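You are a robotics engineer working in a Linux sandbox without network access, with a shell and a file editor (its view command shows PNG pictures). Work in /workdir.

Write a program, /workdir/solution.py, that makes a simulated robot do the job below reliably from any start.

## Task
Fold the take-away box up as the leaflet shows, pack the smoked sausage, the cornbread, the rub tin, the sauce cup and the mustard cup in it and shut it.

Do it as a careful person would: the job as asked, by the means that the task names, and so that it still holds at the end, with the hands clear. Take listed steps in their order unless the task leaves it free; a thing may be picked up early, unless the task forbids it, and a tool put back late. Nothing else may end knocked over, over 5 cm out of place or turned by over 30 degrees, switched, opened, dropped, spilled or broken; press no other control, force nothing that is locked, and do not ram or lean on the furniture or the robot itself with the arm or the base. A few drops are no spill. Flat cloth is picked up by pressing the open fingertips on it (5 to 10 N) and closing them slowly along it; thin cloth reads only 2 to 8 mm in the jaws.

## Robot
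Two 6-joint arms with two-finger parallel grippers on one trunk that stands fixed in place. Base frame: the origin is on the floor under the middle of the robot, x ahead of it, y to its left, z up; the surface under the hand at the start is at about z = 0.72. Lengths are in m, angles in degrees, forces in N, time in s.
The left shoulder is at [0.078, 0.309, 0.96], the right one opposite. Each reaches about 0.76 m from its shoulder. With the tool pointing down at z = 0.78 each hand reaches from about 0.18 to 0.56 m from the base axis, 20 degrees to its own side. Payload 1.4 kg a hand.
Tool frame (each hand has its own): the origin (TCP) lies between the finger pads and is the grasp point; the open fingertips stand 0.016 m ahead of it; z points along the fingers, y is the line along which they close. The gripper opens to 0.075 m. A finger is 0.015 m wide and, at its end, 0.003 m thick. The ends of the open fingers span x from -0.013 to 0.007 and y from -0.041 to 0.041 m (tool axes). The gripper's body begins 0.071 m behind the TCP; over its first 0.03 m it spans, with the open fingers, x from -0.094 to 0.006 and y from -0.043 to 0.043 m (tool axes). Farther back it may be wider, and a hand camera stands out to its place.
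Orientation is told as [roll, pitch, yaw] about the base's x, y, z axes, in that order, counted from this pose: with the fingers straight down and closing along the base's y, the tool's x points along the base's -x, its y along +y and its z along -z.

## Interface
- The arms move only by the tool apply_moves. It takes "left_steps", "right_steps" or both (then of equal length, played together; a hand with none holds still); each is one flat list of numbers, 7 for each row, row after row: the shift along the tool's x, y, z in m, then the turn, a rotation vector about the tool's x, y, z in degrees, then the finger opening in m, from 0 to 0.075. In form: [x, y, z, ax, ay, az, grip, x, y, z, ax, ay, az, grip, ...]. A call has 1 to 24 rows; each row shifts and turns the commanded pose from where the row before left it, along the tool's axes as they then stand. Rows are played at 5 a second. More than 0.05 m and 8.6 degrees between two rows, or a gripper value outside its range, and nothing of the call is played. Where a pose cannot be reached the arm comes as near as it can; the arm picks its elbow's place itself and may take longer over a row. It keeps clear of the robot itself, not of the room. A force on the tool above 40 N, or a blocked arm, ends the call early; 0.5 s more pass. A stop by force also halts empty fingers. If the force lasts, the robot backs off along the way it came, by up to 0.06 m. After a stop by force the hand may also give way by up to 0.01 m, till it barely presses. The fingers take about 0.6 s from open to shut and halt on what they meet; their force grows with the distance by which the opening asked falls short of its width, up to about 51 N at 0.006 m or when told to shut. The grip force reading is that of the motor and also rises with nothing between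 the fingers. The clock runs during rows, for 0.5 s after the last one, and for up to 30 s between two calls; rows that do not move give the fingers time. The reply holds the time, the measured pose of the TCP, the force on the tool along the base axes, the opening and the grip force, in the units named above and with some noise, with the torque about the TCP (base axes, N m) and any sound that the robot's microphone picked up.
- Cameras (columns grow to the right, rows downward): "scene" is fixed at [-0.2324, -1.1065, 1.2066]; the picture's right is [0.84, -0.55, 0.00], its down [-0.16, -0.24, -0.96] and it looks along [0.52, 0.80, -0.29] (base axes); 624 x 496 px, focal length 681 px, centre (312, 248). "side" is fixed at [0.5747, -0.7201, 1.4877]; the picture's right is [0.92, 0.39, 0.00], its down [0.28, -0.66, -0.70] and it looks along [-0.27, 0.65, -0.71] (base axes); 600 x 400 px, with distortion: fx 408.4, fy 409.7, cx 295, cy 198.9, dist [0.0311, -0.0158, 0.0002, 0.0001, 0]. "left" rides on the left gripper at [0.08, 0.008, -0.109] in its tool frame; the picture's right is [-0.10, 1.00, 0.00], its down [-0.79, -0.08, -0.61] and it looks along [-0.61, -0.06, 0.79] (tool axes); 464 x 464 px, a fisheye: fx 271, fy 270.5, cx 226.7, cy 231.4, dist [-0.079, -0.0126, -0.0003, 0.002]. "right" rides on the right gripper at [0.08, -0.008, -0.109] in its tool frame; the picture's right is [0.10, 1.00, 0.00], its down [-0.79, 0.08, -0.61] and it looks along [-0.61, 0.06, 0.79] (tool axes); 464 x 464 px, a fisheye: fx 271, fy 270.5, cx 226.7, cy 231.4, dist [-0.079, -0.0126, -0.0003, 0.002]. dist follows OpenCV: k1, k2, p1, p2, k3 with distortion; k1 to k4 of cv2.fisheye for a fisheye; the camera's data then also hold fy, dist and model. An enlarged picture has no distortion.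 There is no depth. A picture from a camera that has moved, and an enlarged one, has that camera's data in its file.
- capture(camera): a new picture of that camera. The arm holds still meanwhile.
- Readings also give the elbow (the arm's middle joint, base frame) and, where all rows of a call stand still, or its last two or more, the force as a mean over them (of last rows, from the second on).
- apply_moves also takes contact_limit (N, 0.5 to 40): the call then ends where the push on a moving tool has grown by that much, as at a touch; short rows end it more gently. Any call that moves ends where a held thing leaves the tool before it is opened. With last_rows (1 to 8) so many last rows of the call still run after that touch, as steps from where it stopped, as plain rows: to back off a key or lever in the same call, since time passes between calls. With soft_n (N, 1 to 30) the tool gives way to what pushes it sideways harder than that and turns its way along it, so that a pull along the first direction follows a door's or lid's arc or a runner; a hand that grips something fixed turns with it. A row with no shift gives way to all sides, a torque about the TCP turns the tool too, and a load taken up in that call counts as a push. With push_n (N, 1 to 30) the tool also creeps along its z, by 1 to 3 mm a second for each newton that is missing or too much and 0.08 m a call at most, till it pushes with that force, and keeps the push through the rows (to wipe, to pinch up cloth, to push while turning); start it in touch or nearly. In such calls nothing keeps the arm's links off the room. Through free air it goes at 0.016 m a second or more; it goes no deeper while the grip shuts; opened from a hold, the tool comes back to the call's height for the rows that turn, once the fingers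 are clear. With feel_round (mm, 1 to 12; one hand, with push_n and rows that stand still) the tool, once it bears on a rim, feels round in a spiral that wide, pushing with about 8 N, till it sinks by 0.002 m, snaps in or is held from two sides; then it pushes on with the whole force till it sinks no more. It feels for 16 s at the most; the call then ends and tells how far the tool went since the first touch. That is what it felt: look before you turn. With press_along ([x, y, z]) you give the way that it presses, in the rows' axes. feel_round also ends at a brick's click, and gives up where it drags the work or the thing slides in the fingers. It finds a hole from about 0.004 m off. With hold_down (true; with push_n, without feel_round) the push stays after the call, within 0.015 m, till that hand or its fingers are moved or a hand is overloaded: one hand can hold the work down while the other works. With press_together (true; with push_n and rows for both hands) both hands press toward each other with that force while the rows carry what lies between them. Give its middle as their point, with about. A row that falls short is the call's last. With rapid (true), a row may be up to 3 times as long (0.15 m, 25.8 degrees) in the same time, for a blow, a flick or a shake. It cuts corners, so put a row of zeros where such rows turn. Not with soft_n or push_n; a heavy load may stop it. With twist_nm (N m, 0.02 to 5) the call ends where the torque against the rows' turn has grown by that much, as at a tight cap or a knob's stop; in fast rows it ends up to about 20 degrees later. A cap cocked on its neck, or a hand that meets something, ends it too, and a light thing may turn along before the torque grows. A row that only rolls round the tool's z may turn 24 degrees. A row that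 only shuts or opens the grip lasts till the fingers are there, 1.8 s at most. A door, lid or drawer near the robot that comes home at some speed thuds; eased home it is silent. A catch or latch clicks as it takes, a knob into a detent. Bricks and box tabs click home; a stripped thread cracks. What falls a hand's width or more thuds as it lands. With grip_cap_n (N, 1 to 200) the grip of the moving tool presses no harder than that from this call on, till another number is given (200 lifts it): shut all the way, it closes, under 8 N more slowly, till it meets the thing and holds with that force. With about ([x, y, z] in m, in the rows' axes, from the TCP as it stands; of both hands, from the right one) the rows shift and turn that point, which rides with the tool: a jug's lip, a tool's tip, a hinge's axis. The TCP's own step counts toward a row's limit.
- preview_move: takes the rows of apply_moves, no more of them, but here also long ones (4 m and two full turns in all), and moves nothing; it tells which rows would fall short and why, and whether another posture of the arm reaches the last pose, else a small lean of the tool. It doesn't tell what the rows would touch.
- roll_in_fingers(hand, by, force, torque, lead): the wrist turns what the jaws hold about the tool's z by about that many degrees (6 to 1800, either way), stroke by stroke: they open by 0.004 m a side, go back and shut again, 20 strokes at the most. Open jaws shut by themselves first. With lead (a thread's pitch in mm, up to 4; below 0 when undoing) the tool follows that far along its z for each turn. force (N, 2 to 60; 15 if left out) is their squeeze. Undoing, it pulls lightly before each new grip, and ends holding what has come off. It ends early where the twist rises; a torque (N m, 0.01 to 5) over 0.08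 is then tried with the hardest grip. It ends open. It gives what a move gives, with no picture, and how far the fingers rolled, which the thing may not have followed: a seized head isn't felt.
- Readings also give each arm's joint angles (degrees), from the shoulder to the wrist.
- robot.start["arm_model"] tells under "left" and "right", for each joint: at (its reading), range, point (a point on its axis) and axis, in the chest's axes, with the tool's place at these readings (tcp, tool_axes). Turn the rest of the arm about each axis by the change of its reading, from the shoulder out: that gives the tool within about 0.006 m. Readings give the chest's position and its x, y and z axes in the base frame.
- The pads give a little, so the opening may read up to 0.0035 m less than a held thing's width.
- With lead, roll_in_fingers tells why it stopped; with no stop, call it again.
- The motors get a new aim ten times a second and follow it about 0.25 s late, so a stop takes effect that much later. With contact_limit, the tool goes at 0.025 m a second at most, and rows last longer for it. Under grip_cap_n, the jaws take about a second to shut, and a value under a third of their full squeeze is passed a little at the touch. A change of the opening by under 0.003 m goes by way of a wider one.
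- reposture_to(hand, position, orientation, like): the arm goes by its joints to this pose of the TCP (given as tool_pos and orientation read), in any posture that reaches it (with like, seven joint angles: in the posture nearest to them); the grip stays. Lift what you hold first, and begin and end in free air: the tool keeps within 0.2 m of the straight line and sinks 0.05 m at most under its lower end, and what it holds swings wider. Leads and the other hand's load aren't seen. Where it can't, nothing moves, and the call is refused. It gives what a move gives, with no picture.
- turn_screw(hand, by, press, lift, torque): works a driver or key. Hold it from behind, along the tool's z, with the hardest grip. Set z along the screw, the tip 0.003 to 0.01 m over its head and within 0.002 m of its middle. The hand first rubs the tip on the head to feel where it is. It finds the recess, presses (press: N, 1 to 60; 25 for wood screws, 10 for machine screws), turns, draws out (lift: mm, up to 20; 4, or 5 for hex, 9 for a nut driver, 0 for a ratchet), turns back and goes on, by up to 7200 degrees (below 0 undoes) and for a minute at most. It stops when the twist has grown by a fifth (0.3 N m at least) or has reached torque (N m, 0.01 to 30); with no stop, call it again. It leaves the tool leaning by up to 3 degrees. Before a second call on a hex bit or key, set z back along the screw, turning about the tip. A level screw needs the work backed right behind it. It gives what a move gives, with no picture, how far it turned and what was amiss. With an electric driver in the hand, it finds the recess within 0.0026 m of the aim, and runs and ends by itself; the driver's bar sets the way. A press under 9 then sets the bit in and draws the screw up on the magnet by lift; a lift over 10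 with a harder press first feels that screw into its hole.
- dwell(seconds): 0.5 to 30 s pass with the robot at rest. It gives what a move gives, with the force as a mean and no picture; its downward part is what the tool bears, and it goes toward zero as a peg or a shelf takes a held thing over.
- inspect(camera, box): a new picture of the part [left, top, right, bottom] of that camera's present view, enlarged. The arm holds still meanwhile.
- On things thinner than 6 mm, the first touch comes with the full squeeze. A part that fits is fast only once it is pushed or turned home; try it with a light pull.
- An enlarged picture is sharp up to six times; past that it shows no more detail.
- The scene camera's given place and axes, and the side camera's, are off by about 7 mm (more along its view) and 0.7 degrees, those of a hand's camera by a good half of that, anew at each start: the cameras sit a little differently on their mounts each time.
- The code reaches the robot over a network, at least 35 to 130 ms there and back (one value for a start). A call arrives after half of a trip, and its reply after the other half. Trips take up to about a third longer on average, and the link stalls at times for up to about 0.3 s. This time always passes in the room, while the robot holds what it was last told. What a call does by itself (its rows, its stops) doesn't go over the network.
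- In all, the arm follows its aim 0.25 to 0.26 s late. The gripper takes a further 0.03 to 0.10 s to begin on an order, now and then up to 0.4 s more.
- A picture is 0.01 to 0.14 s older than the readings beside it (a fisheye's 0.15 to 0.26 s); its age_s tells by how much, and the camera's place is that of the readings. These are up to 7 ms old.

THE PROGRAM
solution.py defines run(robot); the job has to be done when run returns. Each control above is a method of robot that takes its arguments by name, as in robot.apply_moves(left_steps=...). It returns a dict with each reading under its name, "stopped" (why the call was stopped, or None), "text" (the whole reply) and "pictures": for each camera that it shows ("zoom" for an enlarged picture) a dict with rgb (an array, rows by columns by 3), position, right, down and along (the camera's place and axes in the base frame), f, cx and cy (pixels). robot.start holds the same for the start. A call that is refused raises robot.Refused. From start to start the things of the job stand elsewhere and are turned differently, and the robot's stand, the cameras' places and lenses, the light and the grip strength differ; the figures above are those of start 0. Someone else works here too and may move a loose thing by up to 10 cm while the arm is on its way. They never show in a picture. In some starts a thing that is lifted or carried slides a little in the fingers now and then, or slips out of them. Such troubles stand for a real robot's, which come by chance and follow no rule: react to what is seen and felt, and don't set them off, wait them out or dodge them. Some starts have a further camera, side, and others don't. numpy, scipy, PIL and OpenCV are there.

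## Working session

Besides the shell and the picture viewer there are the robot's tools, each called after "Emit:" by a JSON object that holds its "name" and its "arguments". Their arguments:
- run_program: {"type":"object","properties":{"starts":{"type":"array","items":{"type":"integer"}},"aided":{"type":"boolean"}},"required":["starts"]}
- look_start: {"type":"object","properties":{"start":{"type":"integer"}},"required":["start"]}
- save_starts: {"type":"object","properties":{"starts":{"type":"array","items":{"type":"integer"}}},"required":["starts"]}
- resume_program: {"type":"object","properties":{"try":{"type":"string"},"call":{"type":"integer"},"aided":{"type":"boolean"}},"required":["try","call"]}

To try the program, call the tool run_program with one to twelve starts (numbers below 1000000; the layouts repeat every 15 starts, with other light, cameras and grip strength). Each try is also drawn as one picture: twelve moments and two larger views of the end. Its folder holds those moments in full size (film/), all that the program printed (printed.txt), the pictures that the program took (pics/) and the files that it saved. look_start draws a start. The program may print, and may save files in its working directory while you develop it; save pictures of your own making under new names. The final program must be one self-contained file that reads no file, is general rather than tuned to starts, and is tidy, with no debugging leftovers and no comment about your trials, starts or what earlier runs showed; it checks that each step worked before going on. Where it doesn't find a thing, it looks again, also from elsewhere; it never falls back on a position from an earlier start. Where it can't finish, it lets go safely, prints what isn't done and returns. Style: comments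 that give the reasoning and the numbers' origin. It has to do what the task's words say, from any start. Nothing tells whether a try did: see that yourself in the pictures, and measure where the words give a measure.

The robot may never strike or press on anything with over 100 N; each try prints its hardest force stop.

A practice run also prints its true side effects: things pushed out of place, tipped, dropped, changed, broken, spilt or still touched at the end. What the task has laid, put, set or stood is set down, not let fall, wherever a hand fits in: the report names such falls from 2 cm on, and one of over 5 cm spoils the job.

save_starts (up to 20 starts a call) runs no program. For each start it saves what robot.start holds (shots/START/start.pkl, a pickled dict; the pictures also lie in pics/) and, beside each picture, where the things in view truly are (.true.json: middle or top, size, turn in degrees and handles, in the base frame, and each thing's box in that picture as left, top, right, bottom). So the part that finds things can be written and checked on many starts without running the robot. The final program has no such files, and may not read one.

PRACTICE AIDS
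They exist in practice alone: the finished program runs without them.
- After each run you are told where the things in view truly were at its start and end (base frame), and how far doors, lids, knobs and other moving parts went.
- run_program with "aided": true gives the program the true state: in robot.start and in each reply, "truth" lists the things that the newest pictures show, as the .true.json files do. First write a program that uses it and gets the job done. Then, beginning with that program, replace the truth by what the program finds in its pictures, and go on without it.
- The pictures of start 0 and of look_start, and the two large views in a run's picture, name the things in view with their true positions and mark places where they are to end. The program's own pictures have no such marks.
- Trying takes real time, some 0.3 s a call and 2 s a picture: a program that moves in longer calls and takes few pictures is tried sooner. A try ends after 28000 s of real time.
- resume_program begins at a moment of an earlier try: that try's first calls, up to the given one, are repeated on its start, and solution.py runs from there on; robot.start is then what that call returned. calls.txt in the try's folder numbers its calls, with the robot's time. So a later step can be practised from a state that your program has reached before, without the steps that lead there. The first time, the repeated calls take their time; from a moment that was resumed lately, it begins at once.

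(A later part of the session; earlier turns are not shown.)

```bash
cd /workdir; sed -n 300,560p src/job.py
```

```text
                self.note('held', arm)
        arm.line(at(OPEN, roll, 0.002), n=3, grip=OPEN, push=0 * UP).line(at(OPEN, roll / 2, 0.03)).line(at(OPEN, 0, 0.07))
        self.rig.run(grip_cap_n=200)
        self.measure(arm, name)

    def sweep(self, H, R, reach, angles, along=0.0, overlap=0.013, thick=0.004):
        """Tool poses (one row of them for each orientation R) at which the shut fingertips have pushed a panel of
        that reach round its crease H to these angles: the finger's flank leads the edge, later its tip the face."""
        local = H[:3, :3].T @ R
        upward = np.arctan2(-local[:, 2, 2], -local[:, 0, 2])[:, None]
        a = rad(angles)
        b = np.maximum(a, upward)
        ray = lambda a: np.stack([np.cos(a), 0 * a, np.sin(a)], -1)
        out = ray(b - np.pi / 2)
        stand_off = CARD / 2 + np.abs(out @ local[..., :2]) @ [0.0065, thick]
        p = reach * ray(a) - overlap * ray(b) + stand_off[..., None] * out + [0, along, 0]
        T = tip_at(apply(H, p), R[:, None])
        T[..., 2, 3] += np.maximum(0, TABLE + 0.003 + np.abs(T[..., 2, :2]) @ [0.0065, 0.003] - apply(T, TIP)[..., 2])
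        return T

    def crease_force(self, name, a):
        """The push, in the crease's frame, that brings a panel to the angle a. Up to 120 degrees it is level or rises,
        for a tip that is pressed down slides toward the crease; what more is needed beyond that comes from above."""
        kind = name.rstrip('+-')
        moment = lambda a: CREASE * LENGTH[kind] * (a - max(self.angles[name], 0.5 * (a - 12)))
        lever, level = REACH[kind] - 0.011 * (a > 70), min(a, 120)
        up = rad(np.interp(a, [20, 60, 90], [35, 25, 0]))
        push = np.array([-np.cos(up), 0, np.sin(up)]) * (1 + moment(level) / lever / max(np.sin(rad(level) + up), 0.7))
        # Past 137 degrees a side wall's ears meet the flat end walls and are bent back, which takes 3 N more.
        down = np.interp(a, [120, 150], [0, moment(150) / lever - 1]) + np.interp(a, [135, 150], [0, 3 * (kind == 'side')])
        return push * np.interp(a, [130, 150], [1, 0.55]) - down * UP

    def plan_fold(self, name, end):
        H, reach = self.hinge(name), REACH[name.rstrip('+-')]
        angles = np.linspace(max(self.angles[name], 12), end, 6)
        local = H[:3, :3].T @ ATTITUDES
        # The flank that meets the edge mustn't overhang it: the fingers' backs slope by 14 degrees, their webs by 45.
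        overhang = np.degrees(np.arctan2(local[:, 0, 2], -local[:, 2, 2])) + 14 * np.abs(local[:, 0, 1]) + 45 * np.maximum(local[:, 0, 0], 0)
        use = overhang < 20
        R, cost = ATTITUDES[use], (LEAN[use] / 40) ** 2 + np.maximum(overhang[use] + 5, 0) / 25
        card = [self.card(**{name: a}) for a in angles[[0, 0, *range(6)]]]
        spots = apply(inv(self.B) @ H, [(-d, y, 0) for d in (0.1, 0.14) for y in (-0.045, 0, 0.045)])[:, :2]
        pushes = [0 * UP] * 2 + [1.1 * H[:3, :3] @ self.crease_force(name, a) for a in angles]
        best = NOTHING
        for arm in self.rig.arms:
            strokes = []
            for along in (0, 0.035, -0.035):
                T = self.sweep(H, R, reach, angles, along, 0.011)
                ready = pose(0.01 * H[:3, 0]) @ T[:, :1]
                T = np.concatenate([pose(0.075 * UP) @ ready, ready, T], 1)
                strokes += options(arm, T, 0.0, cost + abs(along) * 8, card, self.fixed, 20, self.B, pushes)
            if strokes and min(p.cost for p in strokes) < best[0]:
                best = min(best, pair(strokes, self.holds(self.rig.other(arm), spots, card[-1] + card[0])), key=lambda b: b[0])
        return best

    def approach(self, arm, T):
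        """Comes down to a pose near the table, setting the joints right while the tips are still free."""
        arm.line(pose(0.015 * UP) @ T)
        self.rig.settle(arm)
        arm.line(T, v=0.04)

    def fold(self, name, stroke, hold, end):
        """Pushes a panel, whose edge is off the table, round its crease and holds it there while the crease sets."""
        arm, reach = stroke.arm, REACH[name.rstrip('+-')]
        self.bring(hold, stroke)
        self.press(hold)
        self.measure(arm, name)
        H, first, kept = self.hinge(name), self.angles[name], 0.61 * (end - 8)
        R, along = (self.B @ stroke.T[2])[:3, :3], apply(inv(H) @ self.B @ stroke.T[2], TIP)[1]
        log('   fingers', (H[:3, :3].T @ R)[:, 2].round(2), (H[:3, :3].T @ R)[:, 0].round(2))
        at = lambda angles: self.sweep(H, R[None], reach, angles, along, 0.011)[0]
        self.approach(arm, pose(0.01 * H[:3, 0]) @ at([first])[0])
        self.rig.run()
        self.note('ready', arm, hold.arm)
        self.check_pinned(hold.arm)
        pinned, extra = apply(hold.arm.T, TIP), np.zeros(3)

        def push_to(angles):
            """Plays a part of the stroke and tells the angle that the tip has then brought the panel to."""
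            for a, T in zip(angles, at(angles)):
                push = H[:3, :3] @ (self.crease_force(name, a) + extra)
                arm.line(T, n=1, push=push * min(1, 0.09 / arm.overdrive(arm.qd, push)))
            self.rig.run()
            slid = (apply(hold.arm.T, TIP) - pinned) * [1, 1, 0]
            A = np.arange(20, 181.0)
            tips, tip = apply(inv(H) @ at(A), TIP), apply(inv(H), apply(arm.T, TIP) - slid)
            felt = np.interp(np.arctan2(tip[2], tip[0]) % (2 * np.pi), np.arctan2(tips[:, 2], tips[:, 0]) % (2 * np.pi), A)
            self.note('aim %d felt %.0f r %.0f extra %s slid %.0f' % (angles[-1], felt, norm(tip[::2]) * 1e3, extra.round(1)[::2], norm(slid) * 1e3), arm)
            if norm(slid) > 0.015 or not reach - 0.03 < norm(tip[::2]) < reach + 0.012 or felt > 175:
                raise Trouble('the %s does not follow the finger' % name)
            return felt

        arm.line(at([first])[0], n=2, push=-2 * H[:3, 0])
        felt = push_to(np.linspace(first, 115, 2 + int((115 - first) / 9))[1:])
        # Arm and crease together give about 6 degrees to a newton.
        for _ in range(3):
            if felt < 112:
                extra[0] -= min((122 - felt) / 6, 2.5)
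                felt = push_to([115, 115])
        felt = push_to(np.linspace(115, end, 6)[1:])
        for _ in range(4):
            extra += np.clip((end - felt) / 4, -1.5, 2.5) * np.array([-0.3, 0, -0.95])
            felt = push_to([end] * 4)
        A = np.linspace(end, kept - 12, 6)[1:]
        for a, T in zip(A, at(A)):
            arm.line(T, n=1, push=H[:3, :3] @ self.crease_force(name, a) * np.clip((a - kept) / 80, 0, 0.6))
        arm.shift(0.06 * UP + 0.01 * H[:3, 0])
        self.rig.run()
        self.lift(hold)
        self.angles[name] = kept
        self.measure(arm, name)
        self.measure(hold.arm, name)

    def plan_drag(self, goal):
        D, plans = goal @ inv(self.B), []
        for name in ('side+', 'side-'):
            if self.angles[name] > 60:
                H = self.hinge(name) @ pose([0, 0, 0], RY(-self.angles[name]))
                R = (H[:3, :3] @ RZ([0, 15, -15, 30, -30, 45, -45])[:, None] @ RY(-90) @ RZ([90, -90])).reshape(-1, 3, 3)
                T = tip_at(apply(H, [0.028, 0, 0]), R)[:, None]
                T = np.concatenate([pose(0.06 * UP) @ T, T, D @ T, pose(0.06 * UP) @ D @ T], 1)
                plans += [p for arm in self.rig.arms
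                          for p in options(arm, T, 0.04, 1 - R[:, 2, 2] ** 2, [[], self.card([name]), [], []], self.fixed, frame=self.B)]
        return alone(plans)

    def drag(self, plan, goal):
        """Takes the box by a standing wall to the pose goal on the table."""
        arm = plan.arm
        self.bring(plan)
        self.look(arm)
        arm.line(self.B @ plan.T[1], v=0.1)
        self.rig.settle(arm)
        arm.stay(1, grip=0.0).line(pose(0.002 * UP) @ goal @ plan.T[1], v=0.08, w=15)
        self.rig.settle(arm)
        self.note('slid', arm)
        arm.stay(1, grip=0.04).line(goal @ plan.T[0])
        self.believe(np.r_[self.sight.x[:12], goal[:2, 3], np.arctan2(goal[1, 0], goal[0, 0])], self.sight.P)
        self.sight.loosen(0.01, 3)
        self.look(arm)

    def ear_grip(self, name, lean, flip):
        """The ear's crease, and the tool's pose on the ear in that frame."""
        side = PANELS[name][0]
        H = self.hinge(name, **{side: np.clip(self.angles[side] + 2, 70, 86)})
        up = np.sign(H[2, 1])
        return H, tip_at(np.array([0.036, 0.006 * up, 0]), RZ(lean) @ RX(90 * up) @ RZ(flip))

    def plan_ear(self, name, end=143):
        leans, flips = np.tile([0, 12, -12, 24, -24], 2), np.repeat([0, 180], 5)
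        H, G = self.ear_grip(name, leans, flips)
        first = self.angles[name]
        T = H @ pose([0, 0, 0], RY(-np.linspace(first + 15, end, 6))) @ G[:, None]
        T = np.concatenate([pose(0.05 * UP) @ T[:, :1], T], 1)
        card, best = [self.card([name])] * 7, NOTHING
        spots = [(0, -np.sign(PANELS[name][2][1]) * d) for d in (0.03, 0.12, 0.17)]
        for arm in self.rig.arms:
            twists = options(arm, T, np.r_[0.04, 0.04, [0.003] * 5], (leans / 40) ** 2, card, self.fixed, frame=self.B)
            for twist in twists:
                twist.choice = leans[twist.index], flips[twist.index]
            best = min(best, pair(twists, self.holds(self.rig.other(arm), spots, card[0]) if twists else []), key=lambda b: b[0])
        return best

    def fold_ear(self, name, twist, hold, end=143):
        """Grips an ear from above and twists it round its crease; a push would tip the side wall in instead."""
        arm = twist.arm
        self.bring(hold, twist)
        self.press(hold)
        self.measure(arm, name)
        (H, G), first = self.ear_grip(name, *twist.choice), self.angles[name]
        at = lambda a: H @ pose([0, 0, 0], RY(-a)) @ G
        arm.line(tip_at(apply(at(first + 5), TIP), at(first + 15)[:3, :3]), v=0.1)
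        self.rig.settle(arm)
        self.note('ready', arm, hold.arm)
        arm.line(at(first + 15), n=3, grip=0.0).stay(1)
        for a in np.linspace(first + 15, end, 20)[1:]:
            arm.line(at(a), n=1)
        self.rig.run()
        self.note('twisted', arm)
        self.rig.call('dwell', seconds=4)
        for a in np.linspace(end, 80, 9)[1:]:
            arm.line(at(a), n=1)
        arm.stay(1, grip=0.025).shift(0.05 * UP)
        self.rig.run()
        self.lift(hold)
        self.angles[name] = 82
        self.measure(arm, name)

    def curl(self, R, slant):
        """The stroke that rolls the front wall over: for each orientation R the tool's poses, and the openings, pushes and
        angles. Till near the end the hand slants back by so many degrees, which leaves room for the other one."""
        chain = ('front', 'top', 'inner')
        first = [self.angles[n] for n in chain]
        # Angles of the three creases; the tip's distance from the inner crease (mm); the push (N) and its slope below level.
        knots = np.array([[*first, 38, 2.5, -10], [*np.maximum(first, [25, 14, 30]), 38, 4, -5], [55, 17, 40, 38, 3.2, 12], [85, 17, 40, 38, 3, 35],
                          [46, 3, 18, 38, 0, 0], [42, 3, 16, 19, 0, 0], [70, 12, 26, 19, 3.5, 15], [90, 20, 30, 19, 6, 45], [90, 52, 30, 19, 7.5, 78],
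                          [90, 85, 34, 19, 8.5, 108], [90, 85, 58, 19, 10, 130], [90, 85, 80, 21, 10, 145]])
        states = np.array([np.interp(np.arange(0, len(knots) - 0.9, 1 / 3), np.arange(len(knots)), k) for k in knots.T]).T
        ahead, T, widths, forces = self.B[:3, 1], [], [], []
        for i, (*bends, r, force, slope) in enumerate(states):
            back = rv(rad(slant) * np.interp(sum(bends), [200, 250], [1, 0]) * self.B[:3, 0])
            lead = self.sweep(self.hinge('inner', **dict(zip(chain, bends))), back @ R, REACH['inner'], [bends[2]],
                              overlap=REACH['inner'] - r / 1000, thick=0.0015)[:, 0]
            tip, across = apply(inv(self.B), apply(lead[0], TIP)), back @ ahead
            widths.append(max(tip[1] + 0.0985, 0) / (across @ ahead) * np.interp(i, [17, 21], [0, 1]))
            T.append(pose(-across * (widths[-1] / 2 + 0.0015)) @ lead)
            forces.append(force * (ahead * np.cos(rad(slope)) - UP * np.sin(rad(slope))))
        return np.stack(T, 1), np.array(widths), forces, states

    def plan_front(self):
        leans = np.array([0, 12, -12, 24, -24, 36, -36])
        R = np.concatenate([self.B[:3, :3] @ RY(leans) @ RZ(flip) @ DOWN for flip in (0, 180)])
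        card, best = [self.card(('front', 'top', 'inner'))] * 14, NOTHING
        for arm in self.rig.arms:
            strokes = []
            for slant in (14, 28):
                T, widths, forces, _ = self.curl(R, slant)
                ready = pose(-0.008 * self.B[:3, 1]) @ T[:, :1]
                ways = np.concatenate([pose(0.07 * UP) @ ready, ready, T[:, ::3]], 1)
                for stroke in options(arm, ways, np.r_[0, 0, widths[::3]], np.tile((leans / 40) ** 2, 2) + slant / 60, card, self.fixed,
                                      40, self.B, [0 * UP] * 2 + forces[::3]):
                    stroke.choice = self.B[:3, :3].T @ R[stroke.index], slant
                    strokes.append(stroke)
            holds = self.holds(self.rig.other(arm), [(x, y) for x in (0, 0.03, -0.03) for y in (0.035, 0.06)], card[0], (OPEN, 0.03)) if strokes else []
            best = min(best, pair(strokes, holds), key=lambda b: b[0])
        return best

    def roll_front(self, stroke, hold):
        """One stroke of one fingertip curls the front wall up and the inner wall over; the other finger then backs the
        front wall while the jaws squeeze the inner wall home."""
        arm = stroke.arm
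        self.bring(hold, stroke)
        self.press(hold)
        self.measure(arm, 'inner')
        (T,), widths, forces, states = self.curl((self.B[:3, :3] @ stroke.choice[0])[None], stroke.choice[1])
        ahead = self.B[:3, 1]
        ready = pose(-0.008 * ahead) @ T[0]
        self.approach(arm, ready)
        self.rig.run()
        self.note('ready', arm, hold.arm)
        arm.line(T[0], n=2, push=2.5 * ahead)
        for i in range(1, len(T)):
            arm.line(T[i], n=1, grip=widths[i], push=forces[i])
            if i % 3 == 0:
                self.rig.run(); self.note('%s %s' % (states[i].round(), (self.B[:3, :3].T @ arm.push).round(1)), arm)
                if i in (27,33): snap(self, (0, -.07, .04), .09)
        tips = apply(inv(self.B), apply(T[-1], TIP))
        arm.line(tip_at(apply(self.B, [tips[0], -0.0855, 0.028]), T[-1][:3, :3]), n=3, grip=0.012, push=-4 * UP)
        self.rig.run(); self.note('closing', arm)
        arm.stay(1, grip=0.0).stay(2)
        self.rig.run(grip_cap_n=20); self.note('squeezed', arm); snap(self, (0, -.07, .04), .09)
        arm.stay(3, push=-20 * UP)
        self.rig.run(); self.note('down', arm)
        self.rig.call('dwell', seconds=4); self.note('held', arm)
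        arm.stay(2, push=np.zeros(3), grip=0.035).shift(0.07 * UP)
        self.rig.run(grip_cap_n=200)
        self.lift(hold)
        self.measure(arm, 'inner')
```

```bash
cd /workdir; cat src/arm.py src/late.py src/dev.py
```

```text
# ---------------------------------------------------------------- driving the arms

JOINTS = [0, 1, 3, 4, 5, 6]
PLAY = rad([0.42, 1.2, 0.9, 0.85, 0.9, 0.95])
SLACK = rad([0.22, 0.11, 0.0, 0.09, 0.19, 0.2])
BIAS = rad([0.0, -0.2, -0.1, 0.0, 0.0, 0.0])
STIFF = np.array([67, 67, 60, 11, 14, 8.5])
TIP = np.array([0.0, 0.0, 0.016])
OPEN = 0.075
UP = np.array([0.0, 0.0, 1.0])


class Trouble(Exception):
    """A step didn't work out."""


class Arm:
    """Plans in the joints' true angles and queues rows; Rig.run plays them."""

    def __init__(self, start, side):
        self.side, self.s = side, 1 if side == 'right' else -1
        self.off = np.zeros(6)
        self.qc = rad(start[side + '_joint angles'])[JOINTS]
        self.read(start)
        self.qd, self.dir = self.q.copy(), np.zeros(6)
        self.grip, self.push, self.at = OPEN, np.zeros(3), TIP
        self.rows = []

    def read(self, reply):
        if self.side + '_joint angles' not in reply:
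            return
        self.qr = rad(reply[self.side + '_joint angles'])[JOINTS]
        self.qs = self.qr - SLACK * np.clip((self.qc - self.qr) / rad(0.4), -1, 1)
        self.width = reply[self.side + '_gripper_width']
        self.squeeze = reply[self.side + '_gripper_force']
        self.force = np.array(reply[self.side + '_ft_force'])

    @property
    def q(self): return self.qs + self.off

    @property
    def T(self): return fk(self.q, self.s)

    @property
    def aim(self): return fk(self.qd, self.s)

    def bend(self, q, push, at):
        """How far the soft joints must be driven past q to press with that force at the tool's point `at`."""
        return jacobian(q, self.s).T @ np.r_[push, np.cross(fk(q, self.s)[:3, :3] @ at, push)] / STIFF

    def overdrive(self, q, push):
        """How far the commanded tool then lies beyond the real one. The robot calls an arm blocked at about 0.11 m."""
        return norm(fk(q + self.bend(q, push, TIP), self.s)[:3, 3] - fk(q, self.s)[:3, 3])

    def follow(self, path, grip=None, push=None, at=None):
        """Queues joint angles row by row; opening and push glide to their new values on the way."""
        n = len(path)
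        grips = np.linspace(self.grip, self.grip if grip is None else grip, n + 1)[1:]
        pushes = np.linspace(self.push, self.push if push is None else push, n + 1)[1:]
        self.at = self.at if at is None else at
        for q, self.grip, self.push in zip(path, grips, pushes):
            self.dir = np.clip(self.dir + (q - self.qd) / rad(0.15), -1, 1)
            self.qd = q
            self.rows.append((q - self.off + BIAS + (PLAY + SLACK) * self.dir + self.bend(q, self.push, self.at), self.grip))
        return self

    def line(self, T, v=0.15, w=38, n=None, **more):
        A = self.aim
        n = n or int(5 * max(norm(T[:3, 3] - A[:3, 3]) / v, norm(logm(A[:3, :3].T @ T[:3, :3])) / rad(w))) + 1
        path, room = ik(between(A, T, np.arange(1, n + 1) / n), self.s)
        if room.min() < -0.03:
            raise Trouble('the %s arm cannot reach %s' % (self.side, T[:3, 3].round(3)))
        return self.follow(path, **more)

    def shift(self, d, **more):
        return self.line(pose(d) @ self.aim, **more)

    def stay(self, n=1, **more):
        return self.follow([self.qd] * n, **more)

    def swing(self, q, **more):
        F = fk(np.linspace(self.qd, q, 13), self.s)
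        turns = norm(logm(np.swapaxes(F[:-1, :3, :3], 1, 2) @ F[1:, :3, :3]))
        n = int(12 * max(norm(np.diff(F[:, :3, 3], axis=0)).max() / 0.044, turns.max() / rad(7.6))) + 1
        return self.follow(np.linspace(self.qd, q, n + 1)[1:], **more)


class Rig:
    def __init__(self, robot):
        self.robot, self.t, self.moved = robot, 0.0, 0.0
        self.arms = self.left, self.right = Arm(robot.start, 'left'), Arm(robot.start, 'right')

    def other(self, arm):
        return self.left if arm is self.right else self.right

    def call(self, name, **arguments):
        reply = getattr(self.robot, name)(**arguments)
        self.t = reply.get('t', self.t)
        if name in ('apply_moves', 'reposture_to'):
            self.moved = self.t
        for arm in self.arms:
            arm.read(reply)
        return reply

    def sync(self, arm, poses):
        """Rows are steps from the last command, so the command is first set to a known pose: the first that is granted."""
        for T in poses:
            q = ik(T, arm.s)[0]
            try:
                self.call('reposture_to', hand=arm.side, position=T[:3, 3].tolist(), like=np.insert(np.degrees(q), 2, 0).tolist(),
                          orientation=Rot.from_matrix(T[:3, :3] @ DOWN).as_euler('xyz', degrees=True).tolist())
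            except self.robot.Refused:
                log('refused', arm.side, T[:3, 3])
                continue
            arm.qc, arm.qd, arm.dir, arm.push, arm.rows = q, q + arm.off, np.zeros(6), np.zeros(3), []
            return
        raise Trouble('the %s arm finds no way to a first pose' % arm.side)

    def run(self, **options):
        """Plays the queued rows of both arms together."""
        queues = {arm: arm.rows for arm in self.arms if arm.rows}
        steps = {arm: [] for arm in queues}
        for arm in queues:
            arm.rows = []
        for i in range(max(map(len, queues.values()), default=0)):
            legs = {}
            for arm, rows in queues.items():
                q, grip = rows[min(i, len(rows) - 1)]
                last = steps[arm][-1][1] if steps[arm] else arm.qc
                q = np.clip(q, LIMITS[0] + 0.005, LIMITS[1] - 0.005)
                legs[arm] = fk(last, arm.s), fk(q, arm.s), q, grip
            # A row may go 0.05 m and 8.6 degrees (0.150 rad) at the most.
            k = 1 + int(max(max(norm(A[:3, 3] - B[:3, 3]) / 0.049, norm(logm(A[:3, :3].T @ B[:3, :3])) / 0.148)
                            for A, B, _, _ in legs.values()))
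            for arm, (A, B, q, grip) in legs.items():
                P = between(A, B, np.linspace(0, 1, k + 1))
                for j, D in enumerate(inv(P[:-1]) @ P[1:]):
                    row = np.r_[D[:3, 3], np.degrees(logm(D[:3, :3])), np.clip(grip, 0, OPEN)]
                    steps[arm].append((row, q if j == k - 1 else ik(P[j + 1], arm.s)[0]))
        for i in range(0, max(map(len, steps.values()), default=0), 24):
            for arm, rows in steps.items():
                arm.qc = rows[i:i + 24][-1][1]
            reply = self.call('apply_moves', **options, **{arm.side + '_steps': np.concatenate([r for r, _ in rows[i:i + 24]]).tolist()
                                                           for arm, rows in steps.items()})
            if reply['stopped']:
                log('STOP', reply['stopped'], [(a.side, np.degrees(a.qc - a.qr).round(1), norm(fk(a.qc, a.s)[:3, 3] - fk(a.qr, a.s)[:3, 3])) for a in steps])
                for arm in self.arms:
                    arm.qc, arm.qd, arm.push = arm.qr, arm.q, np.zeros(3)
            elif 'out of reach' in reply['text']:
                # The call ended with the row that fell short, so the command is that row's, or nearly.
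                row = int(re.search(r'row (\d+)', reply['text'].split('out of reach')[1])[1])
                for arm, rows in steps.items():
                    arm.qc, arm.qd = rows[min(i + row, len(rows)) - 1][1], arm.q
            if reply['stopped'] or 'out of reach' in reply['text']:
                raise Trouble('a move fell short: %s' % (reply['stopped'] or [l for l in reply['text'].split('\n') if 'reach' in l][0]))

    def rest(self):
        """The soft joints creep on for about half a second after a call, and a fisheye picture is a quarter second old."""
        self.run()
        if self.t < self.moved + 0.75:
            self.call('dwell', seconds=0.8)

    def settle(self, *arms, tol=0.0012, tries=2):
        """Nudges each joint that friction has left short of its aim."""
        for arm in arms:
            arm.stay(2)
        self.run()
        for _ in range(tries):
            for arm in arms:
                if norm(arm.aim[:3, 3] - arm.T[:3, 3]) > tol:
                    way = np.sign(arm.qd - arm.q) * (np.abs(arm.qd - arm.q) > rad(0.08))
                    lead = np.maximum((arm.qc + arm.off - arm.q - BIAS) * way, 0.85 * PLAY + SLACK)
                    arm.rows += [(np.where(way, arm.qd - arm.off + BIAS + way * lead, arm.qc), arm.grip)] * 2
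                    arm.dir = np.where(way, way, arm.dir)
            self.run()


# ---------------------------------------------------------------- the lid, and packing

LID = 0.168
# Width between the jaws, height, length, and place in the box: two rows with room for the fingers between them.
GOODS = {'smoked sausage': (0.022, 0.022, 0.1, (-0.028, -0.035)), 'cornbread': (0.046, 0.027, 0.046, (0.055, -0.03)),
         'rub tin': (0.049, 0.022, 0.049, (0, 0.033)), 'sauce cup': (0.044, 0.028, 0.044, (0.056, 0.033)),
         'mustard cup': (0.044, 0.028, 0.044, (-0.056, 0.033))}
BOARD = 0.728


class Packer(Folder):
    def lid_holds(self, arm, card):
        return self.holds(arm, [(x, y) for x in (0, 0.03, -0.03) for y in (-0.03, 0)], card, (OPEN, 0.03))

    def flap_poses(self, R, totals):
        """Tool poses that hold the flap while back wall and lid together turn by these angles."""
        flap = lambda total: self.B @ unfold({**self.angles, 'back': total / 2, 'lid': total / 2})['flap']
        return np.array([flap(total) for total in totals]) @ tip_at(np.array([0, 0.33, CARD / 2]), R)[..., None, :, :]

    def plan_raise(self, total=52):
        R = (RZ([0, 15, -15, 30, -30])[:, None] @ RX(90) @ RZ([0, 180])).reshape(-1, 3, 3)
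        T = self.flap_poses(R, np.linspace(0, total, 4))
        T = np.concatenate([pose(0.06 * UP) @ T[:, :1], T], 1)
        card, best = [self.card(['flap'], back=a / 2, lid=a / 2) for a in np.r_[0, np.linspace(0, total, 4)]], NOTHING
        for arm in self.rig.arms:
            lifts = options(arm, T, np.r_[0.04, 0.04, [0.003] * 3], 1 - R[:, 1, 2] ** 2, card, self.fixed, frame=self.B)
            for lift in lifts:
                lift.choice = R[lift.index]
            best = min(best, pair(lifts, self.lid_holds(self.rig.other(arm), card[0]) if lifts else []), key=lambda b: b[0])
        return best

    def raise_lid(self, lift, hold, total=52):
        """Lifts the lid by its standing flap, far enough for a finger to get behind it afterwards."""
        arm = lift.arm
        self.bring(hold, lift)
        self.press(hold)
        self.look(arm)
        T = self.flap_poses(lift.choice, np.linspace(0, total, 13))
        arm.line(T[0], v=0.1)
        self.rig.settle(arm)
        arm.stay(1, grip=0.0)
        for U in T[1:]:
            arm.line(U, n=1)
        self.rig.run()
        self.note('raised', arm)
        self.rig.call('dwell', seconds=3)
        for U in T[-2:4:-1]:
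            arm.line(U, n=1)
        arm.stay(1, grip=0.04).shift(-0.05 * arm.aim[:3, 2])
        self.rig.run()
        self.lift(hold)
        self.measure(arm, 'lid')

    def lid_poses(self, R, states):
        return np.concatenate([self.sweep(self.hinge('lid', back=back), R, LID, [lid], overlap=0.03) for back, lid in states], 1)

    def lid_states(self, end, n):
        first = np.array([self.angles['back'], self.angles['lid']])
        return np.linspace(first, np.maximum(first, end), n)

    def plan_swing(self, end, hold):
        states, local = self.lid_states(end, 7), self.B[:3, :3].T @ ATTITUDES
        overhang = np.degrees(np.arctan2(local[:, 1, 2], -local[:, 2, 2])) + 14 * np.abs(local[:, 1, 1]) + 45 * np.maximum(local[:, 1, 0], 0)
        use = overhang < 10
        T = self.lid_poses(ATTITUDES[use], states)
        ready = pose(0.025 * self.B[:3, 1]) @ T[:, :1]
        T = np.concatenate([pose(0.07 * UP) @ ready, ready, T], 1)
        card, best = [self.card(back=back, lid=lid) for back, lid in states[[0, 0, *range(7)]]], NOTHING
        for arm in self.rig.arms:
            strokes = options(arm, T, 0.0, (LEAN[use] / 40) ** 2 + np.maximum(overhang[use] + 15, 0) / 25, card, self.fixed, frame=self.B)
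            both = pair(strokes, self.lid_holds(self.rig.other(arm), card[-1])) if hold and strokes else alone(strokes)
            best = min(best, both, key=lambda b: b[0])
        return best

    def swing_lid(self, end, stroke, hold=None):
        """Pushes back wall and lid up and over from behind, to the crease angles `end`."""
        arm, ahead = stroke.arm, -self.B[:3, 1]
        self.bring(*filter(None, (hold, stroke)))
        if hold:
            self.press(hold)
        self.measure(arm, 'lid')
        states = self.lid_states(end, 25)
        (T,) = self.lid_poses((self.B @ stroke.T[2])[None, :3, :3], states)
        arm.line(pose(-0.025 * ahead) @ T[0])
        self.rig.settle(arm)
        arm.line(T[0], v=0.05)
        for i, (U, state) in enumerate(zip(T, states)):
            a = rad(state.sum())
            arm.line(U, n=1, push=1.5 * (ahead * np.sin(a) + UP * np.cos(a)))
            if i % 4 == 0 or i > 20:
                self.rig.run(); self.note('%s' % state.round(), arm)
                if i in (20, 24) and not hold: snap(self, (0, 0, .05), .13)
        if not hold:
            arm.stay(3, push=-6 * UP + 2 * ahead)
            self.rig.run(); self.note('pressed', arm)
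        self.rig.call('dwell', seconds=6); self.note('held', arm)
        if hold:
            for U in T[-2:8:-2]:
                arm.line(U, n=1, push=0 * UP)
            arm.shift(0.06 * UP - 0.02 * ahead)
            self.rig.run()
            self.lift(hold)
        else:
            arm.stay(3, push=0 * UP).shift(0.03 * UP, v=0.03).shift(0.1 * UP)
        self.measure(arm, 'lid')

    def plan_pack(self, name, where, yaw):
        width, height, length, place = GOODS[name]
        spins = np.arange(0, 360, {'smoked sausage': 180, 'cornbread': 90}.get(name, 15))
        sunk = max(0.003, height - 0.02)
        ways, costs = [], []
        for lean in (0, 12, -12, 24, -24, 36, -36):
            for flip in (0, 180):
                pick = tip_at(np.array([*where, BOARD + sunk]), RZ(yaw + spins) @ RY(lean) @ DOWN)
                put = np.broadcast_to(self.B @ tip_at(np.array([*place, CARD + sunk]), RZ(flip) @ RY(lean) @ DOWN), pick.shape)
                ways += list(np.stack([pose(0.09 * UP) @ pick, pick, put, pose(0.1 * UP) @ put], 1))
                costs += [(lean / 30) ** 2] * len(spins)
        ways, others = np.array(ways), [c for n, c in self.goods.items() if n != name]
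        plans = []
        for arm in self.rig.arms:
            picks = {p.index: p for p in options(arm, ways[:, :2], OPEN, np.array(costs), [self.card() + others] * 2, self.fixed[:1], 400)}
            for put in options(arm, ways[:, :1:-1], width + 0.01, 0.0, [self.card(['floor']) + others] * 2, self.fixed[:1], 400, self.B):
                if put.index in picks:
                    pick = picks[put.index]
                    pick.put, pick.cost = put, pick.cost + put.cost + 0.1 * np.abs(pick.q[0] - put.q[0]).max()
                    plans.append(pick)
        return alone(plans)

    def pack(self, name, pick):
        arm, put, (width, height, length, place) = pick.arm, pick.put, GOODS[name]
        self.bring(pick)
        self.approach(arm, pick.T[1])
        self.rig.run(grip_cap_n=15)
        arm.stay(1, grip=0.0).line(pick.T[0], v=0.12)
        self.rig.run(); self.note('picked ' + name, arm)
        other = self.rig.other(arm)
        if arm_gap(put.C, balls(other.qd, other.s, other.grip)).min() < 0.05:
            self.travel(other, self.home(other))
        self.travel(arm, put.q[0], margin=0.05)
        self.look(arm)
        self.approach(arm, self.B @ put.T[1])
        self.rig.run(); self.note('down', arm)
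        arm.stay(1, grip=width + 0.01).line(self.B @ put.T[0], v=0.12)
        self.rig.run(grip_cap_n=200)
        self.goods[name] = (self.B @ pose([*place, CARD + height / 2]), np.array([length, width, height]) / 2)


import pickle, traceback, time
np.set_printoptions(precision=4, suppress=True, linewidth=200)
_LOG = open('log.txt', 'w')
def log(*a):
    print(*a, file=_LOG); _LOG.flush()
TN = {'front wall':'front','wall top':'top','inner wall':'inner','back wall':'back','lid':'lid','lid flap':'flap'}
for _w,_t in (('right','+'),('left','-')):
    TN.update({_w+' side':'side'+_t,_w+' front ear':'front ear'+_t,_w+' back ear':'back ear'+_t,_w+' lid wing':'wing'+_t})
class Spy:
    def __init__(s, robot):
        s.r=robot; s.start=robot.start; s.Refused=robot.Refused; s.n=0; s.truth={}; s.fresh={}; s.heard=[]; s.take(robot.start)
    def take(s, r):
        s.last=r
        if 'truth' in r:
            s.fresh={t['name'].replace('take-away box ','').replace('take-away ',''):t for t in r['truth']}; s.truth.update(s.fresh)
        s.heard+=[l for l in r.get('text','').split('\n') if any(w in l for w in ('sound','click','heard','thud','microphone'))]
    def __getattr__(s, name):
        def f(**a):
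            r=getattr(s.r,name)(**a); s.n+=1; s.take(r); return r
        return f
def true_B(job):
    b=job.rig.robot.truth['box']; return pose([*b['centre'][:2],.72],RZ(b['yaw']))
def true_angles(job):
    return {TN[n]:t['now'] for n,t in job.rig.robot.truth.items() if n in TN}
Job=Packer
def note(job, tag='', *arms):
    sp=job.rig.robot; B=job.B; o=[]; mm=lambda v:','.join('%.0f'%(x*1e3) for x in v)
    for a in arms:
        T=inv(B)@a.T; c=apply(T,TIP); h=T[:3,1]*a.width/2
        o.append('%s %s e %s F %s w%.0f g%.0f'%(a.side[0],mm(c) if a.width<.012 else mm(c-h)+'/'+mm(c+h),mm(c-apply(inv(B)@a.aim,TIP)),mm(B[:3,:3].T@a.force/1e3),a.width*1e3,a.squeeze))
    ang={TN[n]:t['now'] for n,t in sp.fresh.items() if n in TN}; seen=job.__dict__.setdefault('_seen',{})
    ch={n:v for n,v in ang.items() if abs(v-seen.get(n,0))>.9}; seen.update(ch); tail=''
    if 'box' in sp.fresh:
        b=sp.truth['box']; d=inv(job.__dict__.get('_B',true_B(job)))@true_B(job); y=np.degrees(logm(d[:3,:3])[2])
        if norm(d[:2,3])>.0015 or abs(y)>1.1: tail='| dB %s %.0f'%(mm(d[:2,3]),y); job._B=true_B(job)
        job.__dict__.setdefault('_B',true_B(job))
        if b['tilt']>0 or b['centre'][2]>.7225: tail+=' z%.0f t%.0f'%((b['centre'][2]-.721)*1e3,b['tilt'])
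    log('%d t%.0f'%(sp.n,job.rig.t),tag,*o,'|',' '.join('%s=%.0f'%(n.replace(' ear','E'),v) for n,v in ch.items()),tail,*sp.heard); sp.heard=[]
Bench.note=note
_LOOKS=open('looks.pkl','wb')
def looked(job,shot,count,share,x):
    arm,qs,pic=shot; sp=job.rig.robot; S=job.sight; tip=lambda x:inv(box_pose(x[12:]))@fk(qs+x[S.joints(arm)],arm.s)
    d=offset(tip(S.x),tip(x))
    if count<20 or share<.62 or norm(d[:3])>.006: log('  look',arm.side[0],count,'%.2f'%share,(d[:3]*1e3).round(),np.degrees(d[3:]).round(1))
    pickle.dump(dict(n=sp.n,side=arm.side,qs=qs,pic=pic,x0=S.x,P0=S.P,x=x,mounts=S.mounts,angles=dict(job.angles),true=true_angles(job),fresh=[TN[n] for n in sp.fresh if n in TN],name=job.__dict__.get('_name'),count=count,share=share,truth=sp.truth),_LOOKS); _LOOKS.flush(); job._name=None
Bench.looked=looked
def measure(job,arm,name):
    job.sight.loosen(.002,.6); shot=job.shot(arm); job._name=name
    job.angles.update({n:(v if abs(v)>1.5 else 0) for n,v in true_angles(job).items()}); job.use(shot); job.note('measure '+name)
Bench.measure=measure
def snap(job, p=(0,0,0.03), half=0.13, cam='scene'):
    job.rig.run()
    c=job.rig.robot.start['pictures'][cam]; d=apply(job.B,p)-c['position']; z=d@c['along']
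    u,v=c['cx']+c['f']*(d@c['right'])/z,c['cy']+c['f']*(d@c['down'])/z; h=c['f']*half/z
    H,W=c['rgb'].shape[:2]; hw=h*W/H; u=np.clip(u,hw,W-hw); v=np.clip(v,h,H-h)
    return job.rig.call('inspect',camera=cam,box=[int(u-hw),int(v-h),int(u+hw),int(v+h)])
def setup(robot):
    job=Job(Spy(robot)); job.survey(); job.note('survey %s %s'%(job.sight.x[12:].round(3),np.degrees(job.sight.x[:12]).round(1))); return job,job.rig,*job.rig.arms
def mark(job, name):
    job.rig.run(); sp=job.rig.robot
    d={k:v for k,v in job.__dict__.items() if k not in('rig','sight','views')}; d['S']=(job.sight.x,job.sight.P,job.sight.mounts)
    arms=[a.__dict__ for a in job.rig.arms]
    def plain(o):
        if isinstance(o,dict): return {k:plain(v) for k,v in o.items()}
        if isinstance(o,Arm): return '@'+o.side
        return o
    try: pickle.dump((sp.n,plain(d),arms,sp.start,sp.truth),open('mark_%s.pkl'%name,'wb')); log('MARK',name,sp.n)
    except Exception as e: log('mark failed',e)
def restore(robot):
    n,d,arms,start,truth=pickle.load(open(RESUME,'rb'))
    sp=Spy(robot); sp.start=start; sp.n=n; sp.truth={**truth,**sp.truth}; job=Job(sp)
    by={'@'+a.side:a for a in job.rig.arms}
    job.__dict__.update({k:by.get(v,v) if isinstance(v,str) else v for k,v in d.items()})
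    job.sight.x,job.sight.P,job.sight.mounts=job.S
    for a,v in zip(job.rig.arms,arms): a.__dict__.update(v)
    return job,job.rig,*job.rig.arms
def begin(robot): return restore(robot) if robot.start['t']>1 else setup(robot)
def run(robot):
    try: main(robot)
    except Exception: log(traceback.format_exc()[-700:])
```

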